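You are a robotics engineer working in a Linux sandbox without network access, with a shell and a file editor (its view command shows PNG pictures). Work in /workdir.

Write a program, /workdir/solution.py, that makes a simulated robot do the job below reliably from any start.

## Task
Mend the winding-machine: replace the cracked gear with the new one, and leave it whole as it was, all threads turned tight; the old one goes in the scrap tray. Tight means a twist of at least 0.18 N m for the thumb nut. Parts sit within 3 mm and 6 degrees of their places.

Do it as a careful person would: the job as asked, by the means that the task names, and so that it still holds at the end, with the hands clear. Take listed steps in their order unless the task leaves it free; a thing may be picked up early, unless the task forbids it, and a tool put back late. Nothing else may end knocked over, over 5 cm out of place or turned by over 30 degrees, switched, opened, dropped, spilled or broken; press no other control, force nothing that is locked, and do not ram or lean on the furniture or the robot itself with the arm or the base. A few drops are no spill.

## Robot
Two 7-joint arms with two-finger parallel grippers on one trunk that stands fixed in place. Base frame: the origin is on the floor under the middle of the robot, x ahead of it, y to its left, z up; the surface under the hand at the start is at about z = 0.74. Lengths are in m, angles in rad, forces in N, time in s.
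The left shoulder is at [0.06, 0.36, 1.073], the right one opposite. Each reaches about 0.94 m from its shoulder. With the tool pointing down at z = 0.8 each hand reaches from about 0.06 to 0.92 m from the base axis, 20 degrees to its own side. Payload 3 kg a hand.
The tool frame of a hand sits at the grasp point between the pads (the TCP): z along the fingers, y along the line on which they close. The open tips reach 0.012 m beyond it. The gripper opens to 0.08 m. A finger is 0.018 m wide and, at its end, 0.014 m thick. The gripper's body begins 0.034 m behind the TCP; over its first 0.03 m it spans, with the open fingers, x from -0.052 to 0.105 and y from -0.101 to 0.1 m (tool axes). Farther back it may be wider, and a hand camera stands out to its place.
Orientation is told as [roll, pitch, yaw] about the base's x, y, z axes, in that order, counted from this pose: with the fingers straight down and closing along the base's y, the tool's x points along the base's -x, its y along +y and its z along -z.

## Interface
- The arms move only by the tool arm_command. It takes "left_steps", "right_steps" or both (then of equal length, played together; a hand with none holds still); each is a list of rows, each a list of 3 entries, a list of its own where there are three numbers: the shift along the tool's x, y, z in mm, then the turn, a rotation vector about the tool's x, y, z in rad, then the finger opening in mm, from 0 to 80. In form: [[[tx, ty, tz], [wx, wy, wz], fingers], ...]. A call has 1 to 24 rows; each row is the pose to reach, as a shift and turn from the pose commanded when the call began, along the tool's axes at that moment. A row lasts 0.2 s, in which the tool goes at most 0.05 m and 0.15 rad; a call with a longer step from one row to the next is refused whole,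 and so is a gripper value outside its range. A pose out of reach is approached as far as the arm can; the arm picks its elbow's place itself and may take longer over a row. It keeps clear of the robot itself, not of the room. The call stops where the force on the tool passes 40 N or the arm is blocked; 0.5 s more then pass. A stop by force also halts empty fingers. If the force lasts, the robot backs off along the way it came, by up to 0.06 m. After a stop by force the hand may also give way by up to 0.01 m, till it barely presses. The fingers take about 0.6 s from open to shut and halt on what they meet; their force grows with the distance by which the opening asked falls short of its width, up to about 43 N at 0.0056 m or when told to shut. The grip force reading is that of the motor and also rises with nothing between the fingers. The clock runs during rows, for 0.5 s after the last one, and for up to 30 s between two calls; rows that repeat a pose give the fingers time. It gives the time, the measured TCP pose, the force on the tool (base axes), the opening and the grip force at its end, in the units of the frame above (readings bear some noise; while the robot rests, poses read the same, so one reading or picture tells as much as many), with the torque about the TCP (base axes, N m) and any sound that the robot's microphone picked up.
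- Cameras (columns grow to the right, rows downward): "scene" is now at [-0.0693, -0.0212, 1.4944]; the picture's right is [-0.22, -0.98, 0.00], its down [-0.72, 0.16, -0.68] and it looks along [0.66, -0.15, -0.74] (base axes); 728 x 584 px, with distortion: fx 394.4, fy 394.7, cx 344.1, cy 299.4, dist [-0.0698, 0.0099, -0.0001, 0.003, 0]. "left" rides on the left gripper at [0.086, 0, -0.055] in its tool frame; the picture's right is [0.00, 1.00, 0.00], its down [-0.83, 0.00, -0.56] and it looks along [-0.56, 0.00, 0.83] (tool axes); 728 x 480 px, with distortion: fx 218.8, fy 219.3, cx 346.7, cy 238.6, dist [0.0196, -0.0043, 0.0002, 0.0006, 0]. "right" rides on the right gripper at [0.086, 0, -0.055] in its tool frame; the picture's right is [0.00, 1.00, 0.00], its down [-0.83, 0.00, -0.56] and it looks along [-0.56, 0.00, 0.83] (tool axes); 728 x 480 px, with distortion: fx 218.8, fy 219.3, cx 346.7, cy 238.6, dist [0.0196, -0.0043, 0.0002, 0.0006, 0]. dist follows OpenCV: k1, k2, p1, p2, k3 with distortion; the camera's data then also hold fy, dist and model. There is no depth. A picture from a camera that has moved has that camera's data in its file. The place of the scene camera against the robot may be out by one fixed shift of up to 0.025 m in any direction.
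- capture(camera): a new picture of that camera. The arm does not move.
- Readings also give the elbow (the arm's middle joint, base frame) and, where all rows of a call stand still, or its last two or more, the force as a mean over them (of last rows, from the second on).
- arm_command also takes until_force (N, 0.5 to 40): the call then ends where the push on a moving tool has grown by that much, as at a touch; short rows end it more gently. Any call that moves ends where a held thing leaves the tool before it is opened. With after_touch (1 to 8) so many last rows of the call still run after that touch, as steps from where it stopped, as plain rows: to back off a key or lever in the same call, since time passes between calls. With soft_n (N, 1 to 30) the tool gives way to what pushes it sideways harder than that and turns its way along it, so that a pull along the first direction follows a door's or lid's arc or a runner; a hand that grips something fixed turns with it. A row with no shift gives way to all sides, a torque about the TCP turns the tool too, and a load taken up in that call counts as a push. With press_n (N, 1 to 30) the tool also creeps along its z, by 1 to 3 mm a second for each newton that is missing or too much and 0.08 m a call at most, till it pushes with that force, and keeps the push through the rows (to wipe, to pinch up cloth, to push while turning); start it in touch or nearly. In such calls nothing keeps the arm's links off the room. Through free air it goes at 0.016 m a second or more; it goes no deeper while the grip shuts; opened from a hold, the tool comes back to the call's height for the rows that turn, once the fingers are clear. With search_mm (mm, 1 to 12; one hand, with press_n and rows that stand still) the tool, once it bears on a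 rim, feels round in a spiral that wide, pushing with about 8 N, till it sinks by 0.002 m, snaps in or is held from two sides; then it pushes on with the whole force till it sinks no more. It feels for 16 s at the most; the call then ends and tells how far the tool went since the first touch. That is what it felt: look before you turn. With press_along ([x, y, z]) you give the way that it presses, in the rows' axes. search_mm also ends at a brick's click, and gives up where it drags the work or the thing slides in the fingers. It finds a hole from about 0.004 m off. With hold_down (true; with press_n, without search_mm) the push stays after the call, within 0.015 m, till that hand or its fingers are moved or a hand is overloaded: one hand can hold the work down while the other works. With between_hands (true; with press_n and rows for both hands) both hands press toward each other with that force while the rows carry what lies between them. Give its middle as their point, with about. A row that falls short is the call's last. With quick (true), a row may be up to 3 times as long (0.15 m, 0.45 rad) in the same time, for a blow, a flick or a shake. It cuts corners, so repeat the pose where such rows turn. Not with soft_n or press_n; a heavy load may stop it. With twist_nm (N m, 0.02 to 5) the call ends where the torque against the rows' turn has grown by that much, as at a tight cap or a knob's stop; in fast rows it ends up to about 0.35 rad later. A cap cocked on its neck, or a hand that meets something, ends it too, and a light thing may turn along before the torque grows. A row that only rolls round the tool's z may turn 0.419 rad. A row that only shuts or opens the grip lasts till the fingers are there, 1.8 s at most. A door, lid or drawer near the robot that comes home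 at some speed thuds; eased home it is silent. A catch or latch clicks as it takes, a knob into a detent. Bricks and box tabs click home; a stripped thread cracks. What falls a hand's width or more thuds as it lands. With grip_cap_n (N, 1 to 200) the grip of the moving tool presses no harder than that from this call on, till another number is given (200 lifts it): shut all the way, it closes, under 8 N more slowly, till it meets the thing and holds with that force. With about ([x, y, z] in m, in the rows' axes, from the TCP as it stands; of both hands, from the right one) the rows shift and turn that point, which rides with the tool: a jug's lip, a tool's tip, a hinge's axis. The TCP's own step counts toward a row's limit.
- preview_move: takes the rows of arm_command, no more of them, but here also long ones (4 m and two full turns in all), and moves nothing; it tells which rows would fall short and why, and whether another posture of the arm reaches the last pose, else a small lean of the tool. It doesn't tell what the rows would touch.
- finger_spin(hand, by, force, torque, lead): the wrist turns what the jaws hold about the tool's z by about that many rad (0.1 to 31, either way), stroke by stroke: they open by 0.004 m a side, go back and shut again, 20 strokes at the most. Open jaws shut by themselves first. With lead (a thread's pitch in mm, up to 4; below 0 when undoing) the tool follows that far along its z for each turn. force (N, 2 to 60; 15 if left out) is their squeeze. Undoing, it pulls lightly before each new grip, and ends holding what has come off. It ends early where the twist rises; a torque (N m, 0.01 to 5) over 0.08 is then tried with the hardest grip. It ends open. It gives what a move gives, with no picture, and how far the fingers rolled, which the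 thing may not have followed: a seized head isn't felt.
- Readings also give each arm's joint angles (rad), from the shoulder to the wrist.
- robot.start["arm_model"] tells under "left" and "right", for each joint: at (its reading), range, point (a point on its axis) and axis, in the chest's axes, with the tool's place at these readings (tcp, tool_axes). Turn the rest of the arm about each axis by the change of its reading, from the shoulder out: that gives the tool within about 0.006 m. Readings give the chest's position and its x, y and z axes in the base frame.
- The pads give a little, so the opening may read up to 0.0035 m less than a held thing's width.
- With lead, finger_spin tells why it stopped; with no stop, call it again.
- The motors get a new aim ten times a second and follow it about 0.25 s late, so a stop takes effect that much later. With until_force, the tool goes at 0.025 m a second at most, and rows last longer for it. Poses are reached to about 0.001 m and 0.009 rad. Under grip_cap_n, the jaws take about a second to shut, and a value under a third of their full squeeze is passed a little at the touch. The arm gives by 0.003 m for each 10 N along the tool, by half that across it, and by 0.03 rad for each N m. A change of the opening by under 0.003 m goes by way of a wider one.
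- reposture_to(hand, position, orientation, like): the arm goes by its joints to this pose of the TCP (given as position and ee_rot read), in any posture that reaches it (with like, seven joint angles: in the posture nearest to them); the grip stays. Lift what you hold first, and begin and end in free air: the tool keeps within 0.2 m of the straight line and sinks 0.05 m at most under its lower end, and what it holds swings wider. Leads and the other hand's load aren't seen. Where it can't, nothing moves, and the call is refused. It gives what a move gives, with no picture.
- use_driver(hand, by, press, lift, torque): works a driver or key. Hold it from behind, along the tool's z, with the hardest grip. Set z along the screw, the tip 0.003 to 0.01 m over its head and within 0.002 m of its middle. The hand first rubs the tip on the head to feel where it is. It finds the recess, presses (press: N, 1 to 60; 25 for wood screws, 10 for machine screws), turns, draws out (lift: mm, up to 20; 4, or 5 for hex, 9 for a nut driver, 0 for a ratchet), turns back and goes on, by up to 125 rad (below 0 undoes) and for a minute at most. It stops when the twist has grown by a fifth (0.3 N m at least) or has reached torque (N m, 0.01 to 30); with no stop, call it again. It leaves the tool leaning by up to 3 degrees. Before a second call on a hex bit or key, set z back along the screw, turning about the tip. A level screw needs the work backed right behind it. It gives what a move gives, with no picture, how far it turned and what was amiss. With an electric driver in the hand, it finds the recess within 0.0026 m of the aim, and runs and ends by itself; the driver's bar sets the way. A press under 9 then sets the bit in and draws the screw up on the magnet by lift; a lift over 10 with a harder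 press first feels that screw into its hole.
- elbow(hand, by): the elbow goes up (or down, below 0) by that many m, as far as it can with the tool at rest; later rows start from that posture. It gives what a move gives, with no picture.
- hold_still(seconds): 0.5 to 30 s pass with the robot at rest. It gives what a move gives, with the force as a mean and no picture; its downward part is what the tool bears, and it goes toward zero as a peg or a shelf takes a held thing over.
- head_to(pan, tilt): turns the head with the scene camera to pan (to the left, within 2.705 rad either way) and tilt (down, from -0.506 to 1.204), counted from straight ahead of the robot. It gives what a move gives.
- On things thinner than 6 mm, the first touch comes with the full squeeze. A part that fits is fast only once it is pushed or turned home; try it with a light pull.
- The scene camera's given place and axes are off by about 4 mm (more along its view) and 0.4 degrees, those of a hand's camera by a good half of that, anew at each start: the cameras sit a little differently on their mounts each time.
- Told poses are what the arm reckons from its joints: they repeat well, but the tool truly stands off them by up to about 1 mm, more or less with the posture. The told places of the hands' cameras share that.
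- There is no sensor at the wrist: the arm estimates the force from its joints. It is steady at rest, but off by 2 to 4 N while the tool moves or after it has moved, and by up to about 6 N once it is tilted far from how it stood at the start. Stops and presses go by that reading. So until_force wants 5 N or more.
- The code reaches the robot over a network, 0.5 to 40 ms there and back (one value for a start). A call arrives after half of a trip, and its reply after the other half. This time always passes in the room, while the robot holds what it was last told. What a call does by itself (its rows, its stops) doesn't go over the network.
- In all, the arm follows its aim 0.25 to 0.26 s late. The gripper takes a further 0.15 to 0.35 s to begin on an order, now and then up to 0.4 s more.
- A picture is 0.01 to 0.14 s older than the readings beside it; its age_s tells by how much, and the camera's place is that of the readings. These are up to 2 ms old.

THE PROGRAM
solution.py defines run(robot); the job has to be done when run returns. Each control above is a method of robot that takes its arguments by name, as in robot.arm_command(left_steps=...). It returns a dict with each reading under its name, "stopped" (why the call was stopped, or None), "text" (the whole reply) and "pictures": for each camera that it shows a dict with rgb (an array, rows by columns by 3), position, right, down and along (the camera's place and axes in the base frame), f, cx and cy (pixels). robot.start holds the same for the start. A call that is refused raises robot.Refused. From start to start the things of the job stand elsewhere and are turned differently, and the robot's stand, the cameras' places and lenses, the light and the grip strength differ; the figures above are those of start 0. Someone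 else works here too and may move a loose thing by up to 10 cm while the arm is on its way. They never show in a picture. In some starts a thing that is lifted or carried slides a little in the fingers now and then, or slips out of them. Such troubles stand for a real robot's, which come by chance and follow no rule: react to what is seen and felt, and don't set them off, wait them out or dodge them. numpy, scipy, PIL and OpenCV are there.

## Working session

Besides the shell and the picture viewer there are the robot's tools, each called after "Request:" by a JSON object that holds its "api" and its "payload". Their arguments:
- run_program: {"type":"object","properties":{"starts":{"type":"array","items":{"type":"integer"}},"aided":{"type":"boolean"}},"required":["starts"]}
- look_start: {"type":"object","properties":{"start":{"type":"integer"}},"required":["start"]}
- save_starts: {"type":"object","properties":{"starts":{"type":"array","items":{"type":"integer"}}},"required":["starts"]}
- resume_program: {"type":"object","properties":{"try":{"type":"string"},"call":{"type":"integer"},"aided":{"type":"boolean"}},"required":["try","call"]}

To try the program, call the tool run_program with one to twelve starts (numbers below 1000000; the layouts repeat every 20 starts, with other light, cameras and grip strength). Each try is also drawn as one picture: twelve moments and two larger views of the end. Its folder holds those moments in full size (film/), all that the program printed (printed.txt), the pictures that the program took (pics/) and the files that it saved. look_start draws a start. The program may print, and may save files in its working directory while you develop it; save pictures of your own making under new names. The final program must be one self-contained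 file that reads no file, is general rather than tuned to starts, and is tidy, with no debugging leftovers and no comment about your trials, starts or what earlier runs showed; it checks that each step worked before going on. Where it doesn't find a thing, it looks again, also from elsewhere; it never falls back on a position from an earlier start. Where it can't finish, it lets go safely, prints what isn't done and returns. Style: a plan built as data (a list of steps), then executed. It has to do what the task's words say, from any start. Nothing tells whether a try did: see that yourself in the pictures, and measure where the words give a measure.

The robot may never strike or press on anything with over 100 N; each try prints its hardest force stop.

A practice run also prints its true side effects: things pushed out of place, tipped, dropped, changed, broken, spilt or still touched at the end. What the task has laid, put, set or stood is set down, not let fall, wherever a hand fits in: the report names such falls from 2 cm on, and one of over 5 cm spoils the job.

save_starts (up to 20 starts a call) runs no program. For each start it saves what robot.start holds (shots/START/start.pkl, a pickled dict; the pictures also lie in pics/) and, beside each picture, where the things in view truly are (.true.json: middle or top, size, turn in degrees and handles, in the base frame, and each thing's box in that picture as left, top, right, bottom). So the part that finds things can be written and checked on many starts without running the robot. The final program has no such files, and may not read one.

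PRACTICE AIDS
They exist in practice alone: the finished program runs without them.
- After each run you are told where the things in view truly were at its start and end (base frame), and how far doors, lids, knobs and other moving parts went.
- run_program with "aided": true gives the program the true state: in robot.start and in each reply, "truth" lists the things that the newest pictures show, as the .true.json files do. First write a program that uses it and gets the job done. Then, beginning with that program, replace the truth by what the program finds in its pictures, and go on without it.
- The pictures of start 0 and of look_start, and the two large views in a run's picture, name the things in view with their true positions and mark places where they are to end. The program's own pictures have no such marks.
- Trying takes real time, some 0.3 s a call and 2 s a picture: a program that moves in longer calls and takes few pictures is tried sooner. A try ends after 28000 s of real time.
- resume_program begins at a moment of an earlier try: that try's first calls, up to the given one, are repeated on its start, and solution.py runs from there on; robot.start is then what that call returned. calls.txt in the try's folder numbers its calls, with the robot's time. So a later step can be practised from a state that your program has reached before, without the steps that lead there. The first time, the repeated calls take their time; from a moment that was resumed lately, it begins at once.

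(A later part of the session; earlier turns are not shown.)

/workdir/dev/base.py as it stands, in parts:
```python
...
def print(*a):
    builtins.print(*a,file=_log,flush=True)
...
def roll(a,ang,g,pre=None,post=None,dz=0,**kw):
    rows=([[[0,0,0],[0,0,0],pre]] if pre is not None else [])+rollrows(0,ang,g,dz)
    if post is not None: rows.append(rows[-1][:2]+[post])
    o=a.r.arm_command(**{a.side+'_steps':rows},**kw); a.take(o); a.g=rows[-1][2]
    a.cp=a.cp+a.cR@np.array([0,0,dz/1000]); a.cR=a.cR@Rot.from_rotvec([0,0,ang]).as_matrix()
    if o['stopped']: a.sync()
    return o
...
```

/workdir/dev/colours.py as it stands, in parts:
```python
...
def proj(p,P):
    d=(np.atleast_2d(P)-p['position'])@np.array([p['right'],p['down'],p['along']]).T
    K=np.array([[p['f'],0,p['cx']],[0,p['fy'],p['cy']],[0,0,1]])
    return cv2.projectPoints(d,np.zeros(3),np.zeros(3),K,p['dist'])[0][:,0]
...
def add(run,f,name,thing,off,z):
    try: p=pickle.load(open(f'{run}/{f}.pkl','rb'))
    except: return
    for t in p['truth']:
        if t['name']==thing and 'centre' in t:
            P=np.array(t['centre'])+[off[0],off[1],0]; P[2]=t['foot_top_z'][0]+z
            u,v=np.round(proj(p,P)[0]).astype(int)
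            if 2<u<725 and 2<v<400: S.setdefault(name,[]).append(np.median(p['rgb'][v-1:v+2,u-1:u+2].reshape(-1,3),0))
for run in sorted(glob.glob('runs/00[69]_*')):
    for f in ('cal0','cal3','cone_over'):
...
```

```bash
cd /workdir && mkdir -p src && cat > src/a_head.py <<'EOF'
"""Mend the cone winder: strip it down to the cracked gear, swap that gear, build it up again.

Poses are 4x4 matrices in the robot's base frame. A part's own frame has its origin on its
axis at its foot and z up. The winder's frame has x across the plate and y along the bridge.
"""
from dataclasses import dataclass
from functools import cached_property

import cv2
import numpy as np
from scipy.spatial.transform import Rotation

MM = 0.001
DEG = np.pi / 180
TURN = 2 * np.pi


# ---------------------------------------------------------------- geometry

def pose(x=0.0, y=0.0, z=0.0, yaw=0.0, pitch=0.0, roll=0.0):
    result = np.eye(4)
    result[:3, :3] = Rotation.from_euler("xyz", [roll, pitch, yaw]).as_matrix()
    result[:3, 3] = x, y, z
    return result


def placed(frame, points):
    return np.asarray(points, float) @ frame[:3, :3].T + frame[:3, 3]


def nudged(frame, shift=(0, 0, 0), turn=(0, 0, 0)):
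    """The frame shifted along the base's axes and turned about them at its own origin."""
    result = frame.copy()
    result[:3, :3] = Rotation.from_rotvec(turn).as_matrix() @ frame[:3, :3]
    result[:3, 3] += shift
    return result


def raised(frame, height):
    return nudged(frame, (0, 0, height))


def gap(start, end):
    """Shift and turn, in the base's axes, that take one frame to the other."""
    turn = Rotation.from_matrix(end[:3, :3] @ start[:3, :3].T).as_rotvec()
    return end[:3, 3] - start[:3, 3], turn


def apart(a, b):
    """Level distance between two frames."""
    return norm(a[:2, 3] - b[:2, 3])


def yaw_of(frame):
    return np.arctan2(-frame[0, 1], frame[1, 1])


def tilt_of(frame):
    return np.arccos(np.clip(frame[2, 2], -1, 1))


def wrapped(angle, period=TURN):
    return (angle + period / 2) % period - period / 2


inverse = np.linalg.inv
norm = np.linalg.norm
POINTING_DOWN = pose(pitch=np.pi)

EOF
cat > src/c_vision.py <<'EOF'

# ---------------------------------------------------------------- seeing

MAT, PURPLE, GREEN, RED, ORANGE, LIGHT, DARK = range(7)
# Typical log(red / green) and log(blue / green) of each hue; grey is split by brightness.
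HUES = [(MAT, -0.43, 0.01), (PURPLE, 0.24, 0.24), (GREEN, -0.27, -0.45), (RED, 0.62, 0.05),
        (ORANGE, 0.28, -0.33), (LIGHT, 0.04, 0.02)]


class View:
    """A picture with its camera's pose and a colour label for each pixel."""

    def __init__(self, picture, camera=None, tool=None):
        self.camera = camera_pose(picture) if camera is None else camera
        self.tool = tool
        self.focal = np.array([picture["f"], picture.get("fy", picture["f"])])
        self.middle = np.array([picture["cx"], picture["cy"]])
        self.dist = np.asarray(picture.get("dist", np.zeros(5)), float)
        self.rgb = cv2.GaussianBlur(np.asarray(picture["rgb"], np.float32), (0, 0), 0.7)
        self.hidden = np.zeros(self.rgb.shape[:2], np.uint8)

    @cached_property
    def labels(self):
        logs = np.log(self.rgb + 4)
        chroma = logs[..., [0, 2]] - logs[..., [1]]
        brightness = self.rgb.mean(2)
        mat = (chroma[..., 0] < -0.28) & (abs(chroma[..., 1]) < 0.2)
        level = np.median(brightness)
        if mat.sum() > 2000:
            chroma -= (np.median(chroma[mat][::9], 0) - HUES[0][1:]) * (0.5, 1)
            level = np.median(brightness[mat][::9])
        hues = np.array(HUES, np.float32)
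        nearest = np.argmax(chroma @ hues[:, 1:].T - (hues[:, 1:] ** 2).sum(1) / 2, 2)
        labels = hues[:, 0].astype(np.uint8)[nearest]
        labels[(labels == LIGHT) & (brightness < 0.72 * level)] = DARK
        return labels

    def mask(self, colours):
        return np.isin(np.arange(7), colours).astype(np.float32)[self.labels]

    def pixels(self, points):
        """Where points appear; those behind the camera or far off its axis land far outside."""
        local = placed(inverse(self.camera), points)
        flat = local[..., :2] / np.maximum(local[..., 2:], 4 * MM)
        x, y = np.clip(flat[..., 0], -2.2, 2.2), np.clip(flat[..., 1], -2.2, 2.2)
        k1, k2, p1, p2, k3 = self.dist
        r2 = np.minimum(x * x + y * y, 4.8)
        radial = 1 + r2 * (k1 + r2 * (k2 + r2 * k3))
        skew = np.stack([2 * p1 * x * y + p2 * (r2 + 2 * x * x), p1 * (r2 + 2 * y * y) + 2 * p2 * x * y], -1)
        return (flat * radial[..., None] + skew) * self.focal + self.middle

    def hide(self, shape, frame):
        """Leave out of all matching the pixels that this shape covers."""
        for piece in shape:
            corners = np.clip(self.pixels(placed(frame, piece)), -5000, 5000)
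            hull = cv2.convexHull(np.round(corners).astype(np.int32))
            cv2.fillConvexPoly(self.hidden, hull, 1)
            cv2.polylines(self.hidden, [hull], True, 1, 5)

    def shows(self, pixels):
        return sample(1 - self.hidden.astype(np.float32), pixels[None])[0] > 0.99

    def outline(self, shape, frame):
        """Points along the shape's silhouette (its own frame) and their outward image normals."""
        rims, points, pixels, normals, owners = [], [], [], [], []
        corners = np.concatenate(shape)
        local = placed(inverse(self.camera) @ frame, corners)
        depth = np.maximum(local[:, 2:], 4 * MM)
        flat = local[:, :2] / depth * self.focal
        first = 0
        for owner, piece in enumerate(shape):
            hull = cv2.convexHull(flat[first:first + len(piece)].astype(np.float32), returnPoints=False)
            a = first + hull[:, 0]
            b = np.roll(a, -1)
            first += len(piece)
            length = norm(flat[b] - flat[a], axis=1) + 1e-9
            outward = (flat[b] - flat[a])[:, ::-1] * (1, -1) / length[:, None]
            rims.append((outward, (outward * flat[a]).sum(1)))
            ends = np.cumsum(length)
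            along = np.arange(1.0, ends[-1], max(2.0, ends[-1] / 500))
            edge = np.searchsorted(ends, along)
            back = ((ends[edge] - along) / length[edge])[:, None]
            a, b = a[edge], b[edge]
            share = back / depth[a] / (back / depth[a] + (1 - back) / depth[b])
            points.append(corners[a] * share + corners[b] * (1 - share))
            pixels.append(flat[a] * back + flat[b] * (1 - back))
            normals.append(outward[edge])
            owners.append(np.full(len(edge), owner))
        points, pixels, normals, owners = map(np.concatenate, (points, pixels, normals, owners))
        free = np.ones(len(points), bool)
        for owner, (outward, offset) in enumerate(rims):
            free &= (owners == owner) | (((pixels + normals) @ outward.T - offset).max(1) > 0)
        if free.any():
            at = self.pixels(placed(frame, points))
            free &= self.shows(at - 2 * normals) & self.shows(at + 2 * normals)
        return points[free], normals[free]

    def edges(self, pixels, normals, mask, reach):
        """How far along each normal the rim of the masked colours lies, and whether it was found."""
        steps = np.arange(-reach - 2, reach + 2.1, 0.5)
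        line = pixels[:, None] + steps[:, None] * normals[:, None]
        inside, colour = sample(mask, line), sample(self.rgb, line, cv2.BORDER_REPLICATE)
        contrast = colour[:, :-8] - colour[:, 8:]
        contrast /= norm(contrast, axis=2, keepdims=True) + 1e-6
        slope = ((colour[:, 2:-6] - colour[:, 6:-2]) * contrast).sum(2)
        gate = inside[:, :-8] * (1 - inside[:, 8:])
        steps = steps[4:-4]
        best = np.argmax((gate * slope * (1 - 0.4 * abs(steps) / reach))[:, 1:-1], 1) + 1
        rows = np.arange(len(best))
        before, peak, after = (slope[rows, best + k] for k in (-1, 0, 1))
        fine = np.clip((after - before) / np.maximum(2 * (2 * peak - before - after), 1e-3), -1, 1)
        return steps[best] + fine / 2, (gate[rows, best] > 0.4) & (peak > 4)


def camera_pose(picture):
    frame = np.eye(4)
    axes = np.array([picture["right"], picture["down"], picture["along"]], float).T
    frame[:3, :3] = Rotation.from_matrix(axes).as_matrix()
    frame[:3, 3] = picture["position"]
    return frame


def sample(image, pixels, border=cv2.BORDER_CONSTANT):
    return cv2.remap(image, np.clip(pixels, -99, 9999).astype(np.float32), None, cv2.INTER_LINEAR, borderMode=border)


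@dataclass
class Match:
    frame: np.ndarray
    share: float = 0.0  # of the visible outline that lies on an edge of the right colours
    count: int = 0      # outline points in view


def match(views, shape, colours, guess, doubt, reaches=(10, 6, 3, 2, 2)):
    """Fit a shape's silhouette to pictures. doubt: spread of the guess in shift and turn."""
    frame, result = guess, Match(guess)
    stiffness = 1 / np.asarray(doubt) ** 2
    masks = [view.mask(colours) for view in views]
    for reach in reaches:
        slopes, misses, found = [], [], []
        for view, mask in zip(views, masks):
            points, normals = view.outline(shape, frame)
            if len(points):
                points = placed(frame, points)
                at = view.pixels(points)
                miss, seen = view.edges(at, normals, mask, reach)
                moved = view.pixels(points[:, None] + np.eye(3) * 1e-5) - at[:, None]
                slope = (moved * normals[:, None]).sum(2) / 1e-5
                slopes.append(np.hstack([slope, np.cross(points - frame[:3, 3], slope)]))
                misses.append(miss)
                found.append(seen)
        if not found:
            return Match(guess)
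        slope, miss, seen = map(np.concatenate, (slopes, misses, found))
        strayed = np.concatenate(gap(guess, frame))
        step = np.zeros(6)
        for scale in (reach / 2, reach / 3, reach / 4, reach / 4):
            weight = seen / (1 + ((miss - slope @ step) / scale) ** 2)
            weighted = slope.T * weight
            step = np.linalg.solve(weighted @ slope + np.diag(stiffness), weighted @ miss - stiffness * strayed)
        frame = nudged(frame, step[:3], step[3:])
        result = Match(frame, float(np.mean(seen & (abs(miss - slope @ step) < 1.1))), len(miss))
    return result

EOF
cat > dev/vt.py <<'EOF'
import pickle,glob,os,time
exec(open('src/a_head.py').read()); exec(open('src/c_vision.py').read())
np.set_printoptions(precision=2,suppress=True,linewidth=220)
RUNS=sorted(glob.glob('runs/00[69]_*'))
def load(run,f): return pickle.load(open(f'{run}/{f}.pkl','rb'))
def tr(p,name): return [t for t in p['truth'] if t['name']==name and 'centre' in t]
def toolof(p):
    T=np.eye(4); T[:3,:3]=p['R']; T[:3,3]=p['tcp']; return T
def draw(view,items,sc=3,pad=14,size=None,label=''):
    pts=[view.pixels(placed(F,view.outline(s,F)[0])) for s,F in items]
    al=np.concatenate(pts)
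    if not len(al): al=np.array([[0,0],[727,479.]])
    x0,y0=np.maximum(al.min(0).astype(int)-pad,0); x1,y1=al.max(0).astype(int)+pad
    im=view.rgb[y0:y1,x0:x1,::-1].astype(np.uint8)
    if size: sc=min(size[0]/im.shape[1],size[1]/im.shape[0])
    im=cv2.resize(im,None,fx=sc,fy=sc,interpolation=cv2.INTER_CUBIC)
    for q,c in zip(pts,[(0,255,255),(255,0,255),(0,0,255),(255,255,0)]*5):
        for u in q: cv2.circle(im,tuple(np.round(((u-[x0,y0]+0.5)*sc-0.5)*8).astype(int)),6,c,-1,cv2.LINE_AA,3)
    im=im[::-1,::-1].copy()
    cv2.putText(im,label,(2,11),0,0.4,(0,0,0),3);cv2.putText(im,label,(2,11),0,0.4,(255,255,255),1)
    return im
def sheet(ims,cols,out='v/c.png'):
    H=max(i.shape[0] for i in ims);W=max(i.shape[1] for i in ims)
    ims=[np.pad(i,((0,H-i.shape[0]),(0,W-i.shape[1]),(0,0))) for i in ims]
    while len(ims)%cols: ims.append(np.zeros_like(ims[0]))
    cv2.imwrite(out,np.vstack([np.hstack(ims[i:i+cols]) for i in range(0,len(ims),cols)]))
EOF
cat > dev/shapes0.py <<'EOF'
def lathe(profile,sides=24,x=0.0,y=0.0,phase=0.0):
    a=phase+np.arange(sides)*TURN/sides
    return np.array([(x+r*np.cos(t),y+r*np.sin(t),z) for r,z in profile for t in a])*MM
def block(x,y,z,radius=0.0):
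    if not radius: return np.array([(i,j,k) for i in x for j in y for k in z])*MM
    ball=lathe([(np.cos(t),np.sin(t)) for t in np.linspace(-np.pi/2,np.pi/2,9)],16)/MM
    lo,hi=np.array([x,y,z],float).T
    return (np.where(ball>0,hi-radius,lo+radius)+ball*radius)*MM
def block(x,y,z,radius=0.0):
    lo,hi=np.array([x,y,z],float).T
    arc=np.linspace(0,np.pi/2,4 if radius else 1)
    ball=np.array([(np.cos(a)*np.cos(b),np.sin(a)*np.cos(b),np.sin(b)) for a in arc for b in arc])
    octant=(hi-lo)/2+(ball-1)*radius
    return np.concatenate([(lo+hi)/2+octant*(i,j,k) for i in (-1,1) for j in (-1,1) for k in (-1,1)])*MM
def teeth(n,flank,h):
    t=np.array([(r,s*w,z) for r,w in flank for s in(-1,1) for z in(0,h)])*MM
    return [placed(pose(yaw=k*TURN/n),t) for k in range(n)]
EOF
cat > dev/t1.py <<'EOF'
exec(open('dev/vt.py').read()); exec(open('dev/shapes0.py').read())
BASE=[block((-65,65),(-125,125),(0,16),3)]
BR=[block((-18,18),(-116,116),(32,40))]
ims=[]
for run,f in [(RUNS[0],'cal0'),(RUNS[6],'bare_front'),(RUNS[7],'cal1'),(RUNS[8],'bridge_front')]:
    p=load(run,f); v=View(p); c=tr(p,'winder base')[0]['centre']; G=pose(c[0],c[1],0.751)
    t=time.time(); m=match([v],BASE,[PURPLE],G,[.005]*3+[.01]*3); print(np.concatenate(gap(G,m.frame))*1000,m.share,m.count,time.time()-t)
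    ims.append(draw(v,[(BASE,m.frame),(BR,m.frame)],size=(950,520)))
sheet(ims,2)
EOF
python3 dev/t1.py
```

```text
[ 1.36  0.03 -1.93  9.29  4.16 -4.09] 0.7648578811369509 387 0.0362851619720459
[-4.4  -1.01  4.37  6.14  2.76 -1.24] 0.866 500 0.029696226119995117
[ -2.61   1.42  -2.2  -11.1    0.97  -3.6 ] 0.917098445595855 386 0.028734445571899414
[ 4.33  2.37 -3.95 10.02  7.97 11.45] 0.686 500 0.026601314544677734
```

View /workdir/v/c.png

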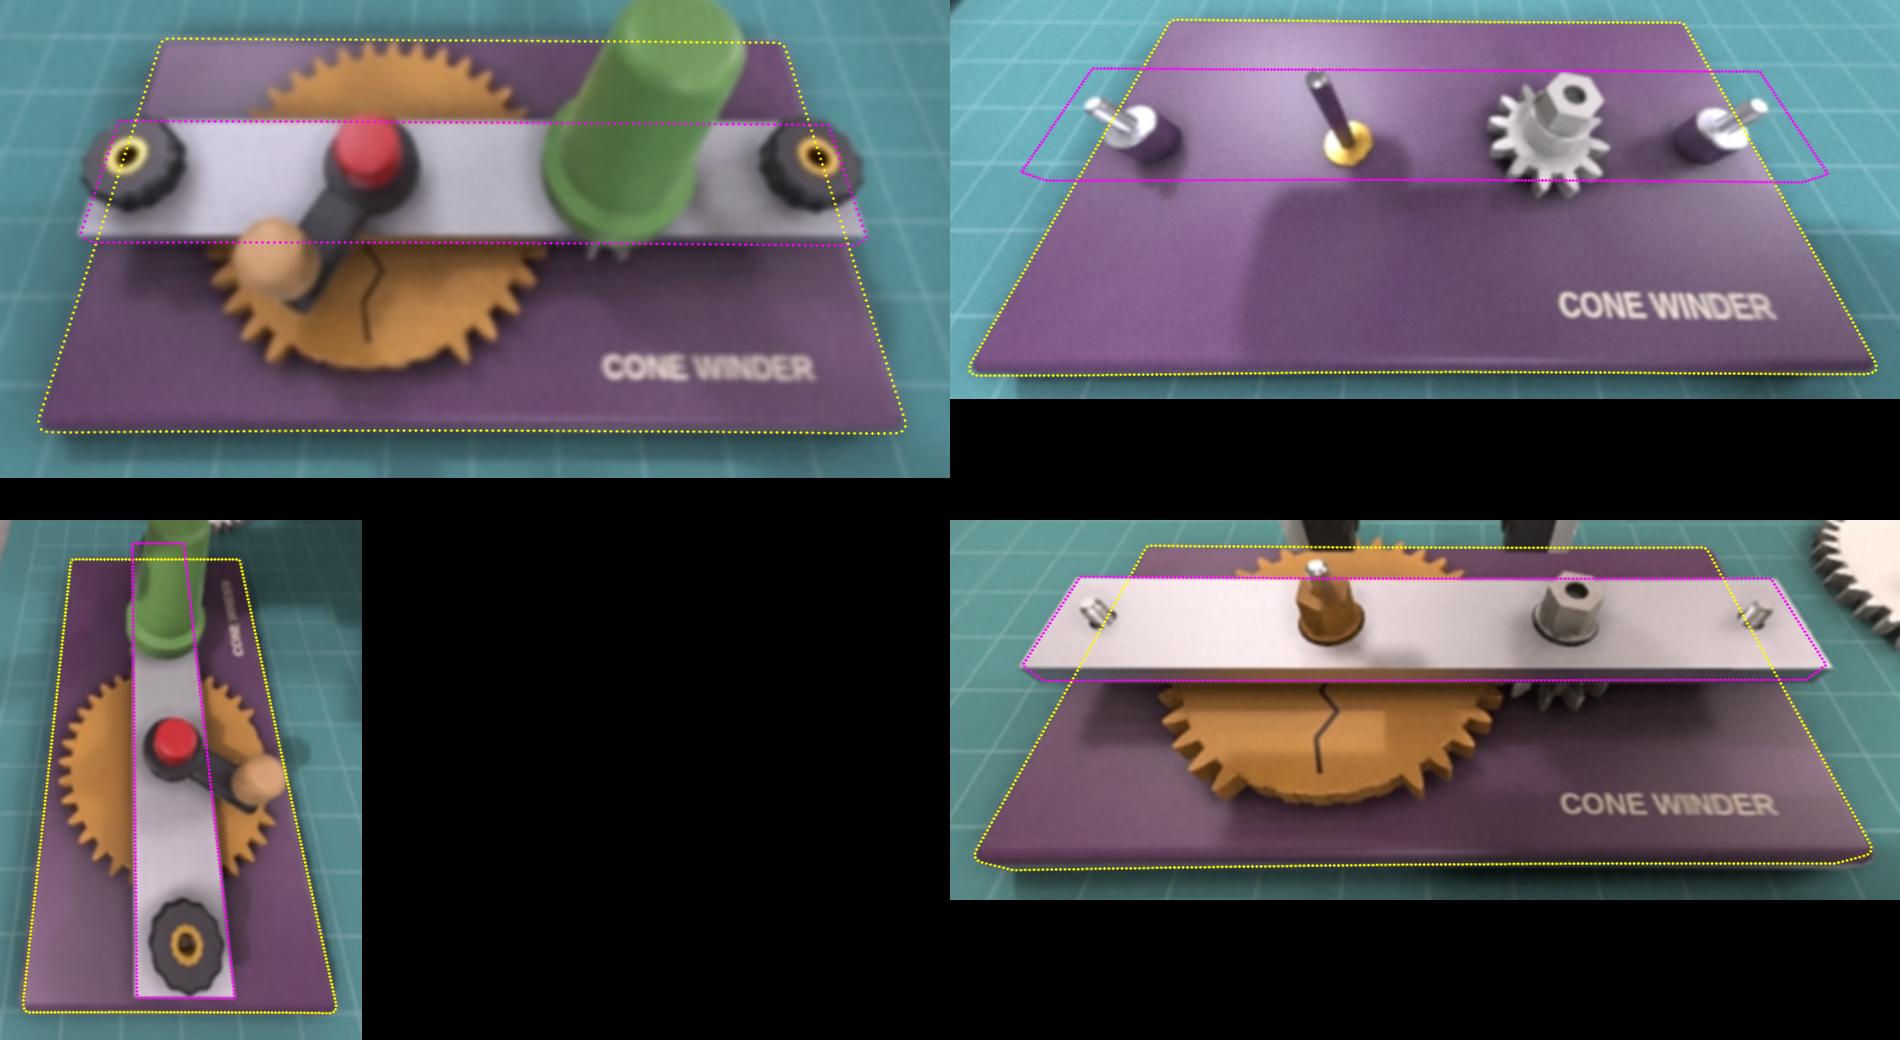

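```bash
cd /workdir; ls -la . src dev v runs
```

```text
.:
total 52
drwxr-xr-x  9 agent agent 4096 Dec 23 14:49 .
drwxr-xr-x 22 root  root  4096 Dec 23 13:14 ..
drwxr-xr-x  2 agent agent 4096 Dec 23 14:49 dev
drwxr-xr-x  2 agent agent 4096 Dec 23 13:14 pics
drwxr-xr-x 19 agent agent 4096 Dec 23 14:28 runs
drwxr-xr-x 22 agent agent 4096 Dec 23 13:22 shots
-rw-r--r--  1 agent agent 9443 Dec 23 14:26 solution.py
drwxr-xr-x  2 agent agent 4096 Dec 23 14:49 src
drwxr-xr-x  3 agent agent 4096 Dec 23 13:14 start0
drwxr-xr-x  2 agent agent 4096 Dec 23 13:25 v

dev:
total 72
drwxr-xr-x 2 agent agent 4096 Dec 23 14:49 .
drwxr-xr-x 9 agent agent 4096 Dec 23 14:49 ..
-rw-r--r-- 1 agent agent 5419 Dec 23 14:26 base.py
-rw-r--r-- 1 agent agent 2466 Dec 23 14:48 colours.py
-rw-r--r-- 1 agent agent 1147 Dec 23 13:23 e1.py
-rw-r--r-- 1 agent agent 1123 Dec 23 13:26 e2.py
-rw-r--r-- 1 agent agent 1271 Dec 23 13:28 e3.py
-rw-r--r-- 1 agent agent  960 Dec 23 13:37 e4.py
-rw-r--r-- 1 agent agent 3370 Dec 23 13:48 e5.py
-rw-r--r-- 1 agent agent 1523 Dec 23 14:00 e6.py
-rw-r--r-- 1 agent agent 2580 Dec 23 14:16 e7.py
-rw-r--r-- 1 agent agent 4024 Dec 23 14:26 e8.py
-rw-r--r-- 1 agent agent 2321 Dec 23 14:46 events.py
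-rw-r--r-- 1 agent agent  896 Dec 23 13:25 mont.py
-rw-r--r-- 1 agent agent  993 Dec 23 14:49 shapes0.py
-rw-r--r-- 1 agent agent  567 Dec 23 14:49 t1.py
-rw-r--r-- 1 agent agent 1548 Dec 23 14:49 vt.py

runs:
total 76
drwxr-xr-x 19 agent agent 4096 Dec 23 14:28 .
drwxr-xr-x  9 agent agent 4096 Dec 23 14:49 ..
drwxr-xr-x  4 agent agent 4096 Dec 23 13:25 002_start0
drwxr-xr-x  4 agent agent 4096 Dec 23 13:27 003_start0
drwxr-xr-x  4 agent agent 4096 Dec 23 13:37 004_start0
drwxr-xr-x  4 agent agent 4096 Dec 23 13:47 005_start0
drwxr-xr-x  4 agent agent 4096 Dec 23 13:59 006_start1
drwxr-xr-x  4 agent agent 4096 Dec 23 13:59 006_start13
drwxr-xr-x  4 agent agent 4096 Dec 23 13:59 006_start3
drwxr-xr-x  4 agent agent 4096 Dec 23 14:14 007_start1
drwxr-xr-x  4 agent agent 4096 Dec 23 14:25 008_start1
drwxr-xr-x  4 agent agent 4096 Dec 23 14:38 009_start10
drwxr-xr-x  4 agent agent 4096 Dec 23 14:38 009_start16
drwxr-xr-x  4 agent agent 4096 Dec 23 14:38 009_start19
drwxr-xr-x  4 agent agent 4096 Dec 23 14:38 009_start2
drwxr-xr-x  4 agent agent 4096 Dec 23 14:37 009_start4
drwxr-xr-x  4 agent agent 4096 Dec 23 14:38 009_start5
drwxr-xr-x  4 agent agent 4096 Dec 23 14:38 009_start7
drwxr-xr-x  4 agent agent 4096 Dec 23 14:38 009_start8

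src:
total 20
drwxr-xr-x 2 agent agent 4096 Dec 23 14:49 .
drwxr-xr-x 9 agent agent 4096 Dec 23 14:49 ..
-rw-r--r-- 1 agent agent 1865 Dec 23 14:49 a_head.py
-rw-r--r-- 1 agent agent 8152 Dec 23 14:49 c_vision.py

v:
total 16948
drwxr-xr-x 2 agent agent    4096 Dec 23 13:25 .
drwxr-xr-x 9 agent agent    4096 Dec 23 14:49 ..
-rw-r--r-- 1 agent agent 1051048 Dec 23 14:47 a.png
-rw-r--r-- 1 agent agent  727202 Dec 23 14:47 b.png
-rw-r--r-- 1 agent agent 1461090 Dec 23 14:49 c.png
-rw-r--r-- 1 agent agent 1486783 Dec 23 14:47 d.png
-rw-r--r-- 1 agent agent 3605570 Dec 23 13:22 scenes0.png
-rw-r--r-- 1 agent agent 3760799 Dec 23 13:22 scenes1.png
-rw-r--r-- 1 agent agent 3992809 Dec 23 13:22 scenes2.png
-rw-r--r-- 1 agent agent 1247588 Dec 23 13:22 scenes3.png
```

```bash
cd /workdir; cat src/a_head.py src/c_vision.py; echo ------; cat dev/vt.py dev/shapes0.py dev/t1.py
```

```text
"""Mend the cone winder: strip it down to the cracked gear, swap that gear, build it up again.

Poses are 4x4 matrices in the robot's base frame. A part's own frame has its origin on its
axis at its foot and z up. The winder's frame has x across the plate and y along the bridge.
"""
from dataclasses import dataclass
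from functools import cached_property

import cv2
import numpy as np
from scipy.spatial.transform import Rotation

MM = 0.001
DEG = np.pi / 180
TURN = 2 * np.pi


# ---------------------------------------------------------------- geometry

def pose(x=0.0, y=0.0, z=0.0, yaw=0.0, pitch=0.0, roll=0.0):
    result = np.eye(4)
    result[:3, :3] = Rotation.from_euler("xyz", [roll, pitch, yaw]).as_matrix()
    result[:3, 3] = x, y, z
    return result


def placed(frame, points):
    return np.asarray(points, float) @ frame[:3, :3].T + frame[:3, 3]


def nudged(frame, shift=(0, 0, 0), turn=(0, 0, 0)):
    """The frame shifted along the base's axes and turned about them at its own origin."""
    result = frame.copy()
    result[:3, :3] = Rotation.from_rotvec(turn).as_matrix() @ frame[:3, :3]
    result[:3, 3] += shift
    return result


def raised(frame, height):
    return nudged(frame, (0, 0, height))


def gap(start, end):
    """Shift and turn, in the base's axes, that take one frame to the other."""
    turn = Rotation.from_matrix(end[:3, :3] @ start[:3, :3].T).as_rotvec()
    return end[:3, 3] - start[:3, 3], turn


def apart(a, b):
    """Level distance between two frames."""
    return norm(a[:2, 3] - b[:2, 3])


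def yaw_of(frame):
    return np.arctan2(-frame[0, 1], frame[1, 1])


def tilt_of(frame):
    return np.arccos(np.clip(frame[2, 2], -1, 1))


def wrapped(angle, period=TURN):
    return (angle + period / 2) % period - period / 2


inverse = np.linalg.inv
norm = np.linalg.norm
POINTING_DOWN = pose(pitch=np.pi)


# ---------------------------------------------------------------- seeing

MAT, PURPLE, GREEN, RED, ORANGE, LIGHT, DARK = range(7)
# Typical log(red / green) and log(blue / green) of each hue; grey is split by brightness.
HUES = [(MAT, -0.43, 0.01), (PURPLE, 0.24, 0.24), (GREEN, -0.27, -0.45), (RED, 0.62, 0.05),
        (ORANGE, 0.28, -0.33), (LIGHT, 0.04, 0.02)]


class View:
    """A picture with its camera's pose and a colour label for each pixel."""

    def __init__(self, picture, camera=None, tool=None):
        self.camera = camera_pose(picture) if camera is None else camera
        self.tool = tool
        self.focal = np.array([picture["f"], picture.get("fy", picture["f"])])
        self.middle = np.array([picture["cx"], picture["cy"]])
        self.dist = np.asarray(picture.get("dist", np.zeros(5)), float)
        self.rgb = cv2.GaussianBlur(np.asarray(picture["rgb"], np.float32), (0, 0), 0.7)
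        self.hidden = np.zeros(self.rgb.shape[:2], np.uint8)

    @cached_property
    def labels(self):
        logs = np.log(self.rgb + 4)
        chroma = logs[..., [0, 2]] - logs[..., [1]]
        brightness = self.rgb.mean(2)
        mat = (chroma[..., 0] < -0.28) & (abs(chroma[..., 1]) < 0.2)
        level = np.median(brightness)
        if mat.sum() > 2000:
            chroma -= (np.median(chroma[mat][::9], 0) - HUES[0][1:]) * (0.5, 1)
            level = np.median(brightness[mat][::9])
        hues = np.array(HUES, np.float32)
        nearest = np.argmax(chroma @ hues[:, 1:].T - (hues[:, 1:] ** 2).sum(1) / 2, 2)
        labels = hues[:, 0].astype(np.uint8)[nearest]
        labels[(labels == LIGHT) & (brightness < 0.72 * level)] = DARK
        return labels

    def mask(self, colours):
        return np.isin(np.arange(7), colours).astype(np.float32)[self.labels]

    def pixels(self, points):
        """Where points appear; those behind the camera or far off its axis land far outside."""
        local = placed(inverse(self.camera), points)
        flat = local[..., :2] / np.maximum(local[..., 2:], 4 * MM)
        x, y = np.clip(flat[..., 0], -2.2, 2.2), np.clip(flat[..., 1], -2.2, 2.2)
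        k1, k2, p1, p2, k3 = self.dist
        r2 = np.minimum(x * x + y * y, 4.8)
        radial = 1 + r2 * (k1 + r2 * (k2 + r2 * k3))
        skew = np.stack([2 * p1 * x * y + p2 * (r2 + 2 * x * x), p1 * (r2 + 2 * y * y) + 2 * p2 * x * y], -1)
        return (flat * radial[..., None] + skew) * self.focal + self.middle

    def hide(self, shape, frame):
        """Leave out of all matching the pixels that this shape covers."""
        for piece in shape:
            corners = np.clip(self.pixels(placed(frame, piece)), -5000, 5000)
            hull = cv2.convexHull(np.round(corners).astype(np.int32))
            cv2.fillConvexPoly(self.hidden, hull, 1)
            cv2.polylines(self.hidden, [hull], True, 1, 5)

    def shows(self, pixels):
        return sample(1 - self.hidden.astype(np.float32), pixels[None])[0] > 0.99

    def outline(self, shape, frame):
        """Points along the shape's silhouette (its own frame) and their outward image normals."""
        rims, points, pixels, normals, owners = [], [], [], [], []
        corners = np.concatenate(shape)
        local = placed(inverse(self.camera) @ frame, corners)
        depth = np.maximum(local[:, 2:], 4 * MM)
        flat = local[:, :2] / depth * self.focal
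        first = 0
        for owner, piece in enumerate(shape):
            hull = cv2.convexHull(flat[first:first + len(piece)].astype(np.float32), returnPoints=False)
            a = first + hull[:, 0]
            b = np.roll(a, -1)
            first += len(piece)
            length = norm(flat[b] - flat[a], axis=1) + 1e-9
            outward = (flat[b] - flat[a])[:, ::-1] * (1, -1) / length[:, None]
            rims.append((outward, (outward * flat[a]).sum(1)))
            ends = np.cumsum(length)
            along = np.arange(1.0, ends[-1], max(2.0, ends[-1] / 500))
            edge = np.searchsorted(ends, along)
            back = ((ends[edge] - along) / length[edge])[:, None]
            a, b = a[edge], b[edge]
            share = back / depth[a] / (back / depth[a] + (1 - back) / depth[b])
            points.append(corners[a] * share + corners[b] * (1 - share))
            pixels.append(flat[a] * back + flat[b] * (1 - back))
            normals.append(outward[edge])
            owners.append(np.full(len(edge), owner))
        points, pixels, normals, owners = map(np.concatenate, (points, pixels, normals, owners))
        free = np.ones(len(points), bool)
        for owner, (outward, offset) in enumerate(rims):
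            free &= (owners == owner) | (((pixels + normals) @ outward.T - offset).max(1) > 0)
        if free.any():
            at = self.pixels(placed(frame, points))
            free &= self.shows(at - 2 * normals) & self.shows(at + 2 * normals)
        return points[free], normals[free]

    def edges(self, pixels, normals, mask, reach):
        """How far along each normal the rim of the masked colours lies, and whether it was found."""
        steps = np.arange(-reach - 2, reach + 2.1, 0.5)
        line = pixels[:, None] + steps[:, None] * normals[:, None]
        inside, colour = sample(mask, line), sample(self.rgb, line, cv2.BORDER_REPLICATE)
        contrast = colour[:, :-8] - colour[:, 8:]
        contrast /= norm(contrast, axis=2, keepdims=True) + 1e-6
        slope = ((colour[:, 2:-6] - colour[:, 6:-2]) * contrast).sum(2)
        gate = inside[:, :-8] * (1 - inside[:, 8:])
        steps = steps[4:-4]
        best = np.argmax((gate * slope * (1 - 0.4 * abs(steps) / reach))[:, 1:-1], 1) + 1
        rows = np.arange(len(best))
        before, peak, after = (slope[rows, best + k] for k in (-1, 0, 1))
        fine = np.clip((after - before) / np.maximum(2 * (2 * peak - before - after), 1e-3), -1, 1)
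        return steps[best] + fine / 2, (gate[rows, best] > 0.4) & (peak > 4)


def camera_pose(picture):
    frame = np.eye(4)
    axes = np.array([picture["right"], picture["down"], picture["along"]], float).T
    frame[:3, :3] = Rotation.from_matrix(axes).as_matrix()
    frame[:3, 3] = picture["position"]
    return frame


def sample(image, pixels, border=cv2.BORDER_CONSTANT):
    return cv2.remap(image, np.clip(pixels, -99, 9999).astype(np.float32), None, cv2.INTER_LINEAR, borderMode=border)


@dataclass
class Match:
    frame: np.ndarray
    share: float = 0.0  # of the visible outline that lies on an edge of the right colours
    count: int = 0      # outline points in view


def match(views, shape, colours, guess, doubt, reaches=(10, 6, 3, 2, 2)):
    """Fit a shape's silhouette to pictures. doubt: spread of the guess in shift and turn."""
    frame, result = guess, Match(guess)
    stiffness = 1 / np.asarray(doubt) ** 2
    masks = [view.mask(colours) for view in views]
    for reach in reaches:
        slopes, misses, found = [], [], []
        for view, mask in zip(views, masks):
            points, normals = view.outline(shape, frame)
            if len(points):
                points = placed(frame, points)
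                at = view.pixels(points)
                miss, seen = view.edges(at, normals, mask, reach)
                moved = view.pixels(points[:, None] + np.eye(3) * 1e-5) - at[:, None]
                slope = (moved * normals[:, None]).sum(2) / 1e-5
                slopes.append(np.hstack([slope, np.cross(points - frame[:3, 3], slope)]))
                misses.append(miss)
                found.append(seen)
        if not found:
            return Match(guess)
        slope, miss, seen = map(np.concatenate, (slopes, misses, found))
        strayed = np.concatenate(gap(guess, frame))
        step = np.zeros(6)
        for scale in (reach / 2, reach / 3, reach / 4, reach / 4):
            weight = seen / (1 + ((miss - slope @ step) / scale) ** 2)
            weighted = slope.T * weight
            step = np.linalg.solve(weighted @ slope + np.diag(stiffness), weighted @ miss - stiffness * strayed)
        frame = nudged(frame, step[:3], step[3:])
        result = Match(frame, float(np.mean(seen & (abs(miss - slope @ step) < 1.1))), len(miss))
    return result

------
import pickle,glob,os,time
exec(open('src/a_head.py').read()); exec(open('src/c_vision.py').read())
np.set_printoptions(precision=2,suppress=True,linewidth=220)
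RUNS=sorted(glob.glob('runs/00[69]_*'))
def load(run,f): return pickle.load(open(f'{run}/{f}.pkl','rb'))
def tr(p,name): return [t for t in p['truth'] if t['name']==name and 'centre' in t]
def toolof(p):
    T=np.eye(4); T[:3,:3]=p['R']; T[:3,3]=p['tcp']; return T
def draw(view,items,sc=3,pad=14,size=None,label=''):
    pts=[view.pixels(placed(F,view.outline(s,F)[0])) for s,F in items]
    al=np.concatenate(pts)
    if not len(al): al=np.array([[0,0],[727,479.]])
    x0,y0=np.maximum(al.min(0).astype(int)-pad,0); x1,y1=al.max(0).astype(int)+pad
    im=view.rgb[y0:y1,x0:x1,::-1].astype(np.uint8)
    if size: sc=min(size[0]/im.shape[1],size[1]/im.shape[0])
    im=cv2.resize(im,None,fx=sc,fy=sc,interpolation=cv2.INTER_CUBIC)
    for q,c in zip(pts,[(0,255,255),(255,0,255),(0,0,255),(255,255,0)]*5):
        for u in q: cv2.circle(im,tuple(np.round(((u-[x0,y0]+0.5)*sc-0.5)*8).astype(int)),6,c,-1,cv2.LINE_AA,3)
    im=im[::-1,::-1].copy()
    cv2.putText(im,label,(2,11),0,0.4,(0,0,0),3);cv2.putText(im,label,(2,11),0,0.4,(255,255,255),1)
    return im
def sheet(ims,cols,out='v/c.png'):
    H=max(i.shape[0] for i in ims);W=max(i.shape[1] for i in ims)
    ims=[np.pad(i,((0,H-i.shape[0]),(0,W-i.shape[1]),(0,0))) for i in ims]
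    while len(ims)%cols: ims.append(np.zeros_like(ims[0]))
    cv2.imwrite(out,np.vstack([np.hstack(ims[i:i+cols]) for i in range(0,len(ims),cols)]))
def lathe(profile,sides=24,x=0.0,y=0.0,phase=0.0):
    a=phase+np.arange(sides)*TURN/sides
    return np.array([(x+r*np.cos(t),y+r*np.sin(t),z) for r,z in profile for t in a])*MM
def block(x,y,z,radius=0.0):
    if not radius: return np.array([(i,j,k) for i in x for j in y for k in z])*MM
    ball=lathe([(np.cos(t),np.sin(t)) for t in np.linspace(-np.pi/2,np.pi/2,9)],16)/MM
    lo,hi=np.array([x,y,z],float).T
    return (np.where(ball>0,hi-radius,lo+radius)+ball*radius)*MM
def block(x,y,z,radius=0.0):
    lo,hi=np.array([x,y,z],float).T
    arc=np.linspace(0,np.pi/2,4 if radius else 1)
    ball=np.array([(np.cos(a)*np.cos(b),np.sin(a)*np.cos(b),np.sin(b)) for a in arc for b in arc])
    octant=(hi-lo)/2+(ball-1)*radius
    return np.concatenate([(lo+hi)/2+octant*(i,j,k) for i in (-1,1) for j in (-1,1) for k in (-1,1)])*MM
def teeth(n,flank,h):
    t=np.array([(r,s*w,z) for r,w in flank for s in(-1,1) for z in(0,h)])*MM
    return [placed(pose(yaw=k*TURN/n),t) for k in range(n)]
exec(open('dev/vt.py').read()); exec(open('dev/shapes0.py').read())
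BASE=[block((-65,65),(-125,125),(0,16),3)]
BR=[block((-18,18),(-116,116),(32,40))]
ims=[]
for run,f in [(RUNS[0],'cal0'),(RUNS[6],'bare_front'),(RUNS[7],'cal1'),(RUNS[8],'bridge_front')]:
    p=load(run,f); v=View(p); c=tr(p,'winder base')[0]['centre']; G=pose(c[0],c[1],0.751)
    t=time.time(); m=match([v],BASE,[PURPLE],G,[.005]*3+[.01]*3); print(np.concatenate(gap(G,m.frame))*1000,m.share,m.count,time.time()-t)
    ims.append(draw(v,[(BASE,m.frame),(BR,m.frame)],size=(950,520)))
sheet(ims,2)
```

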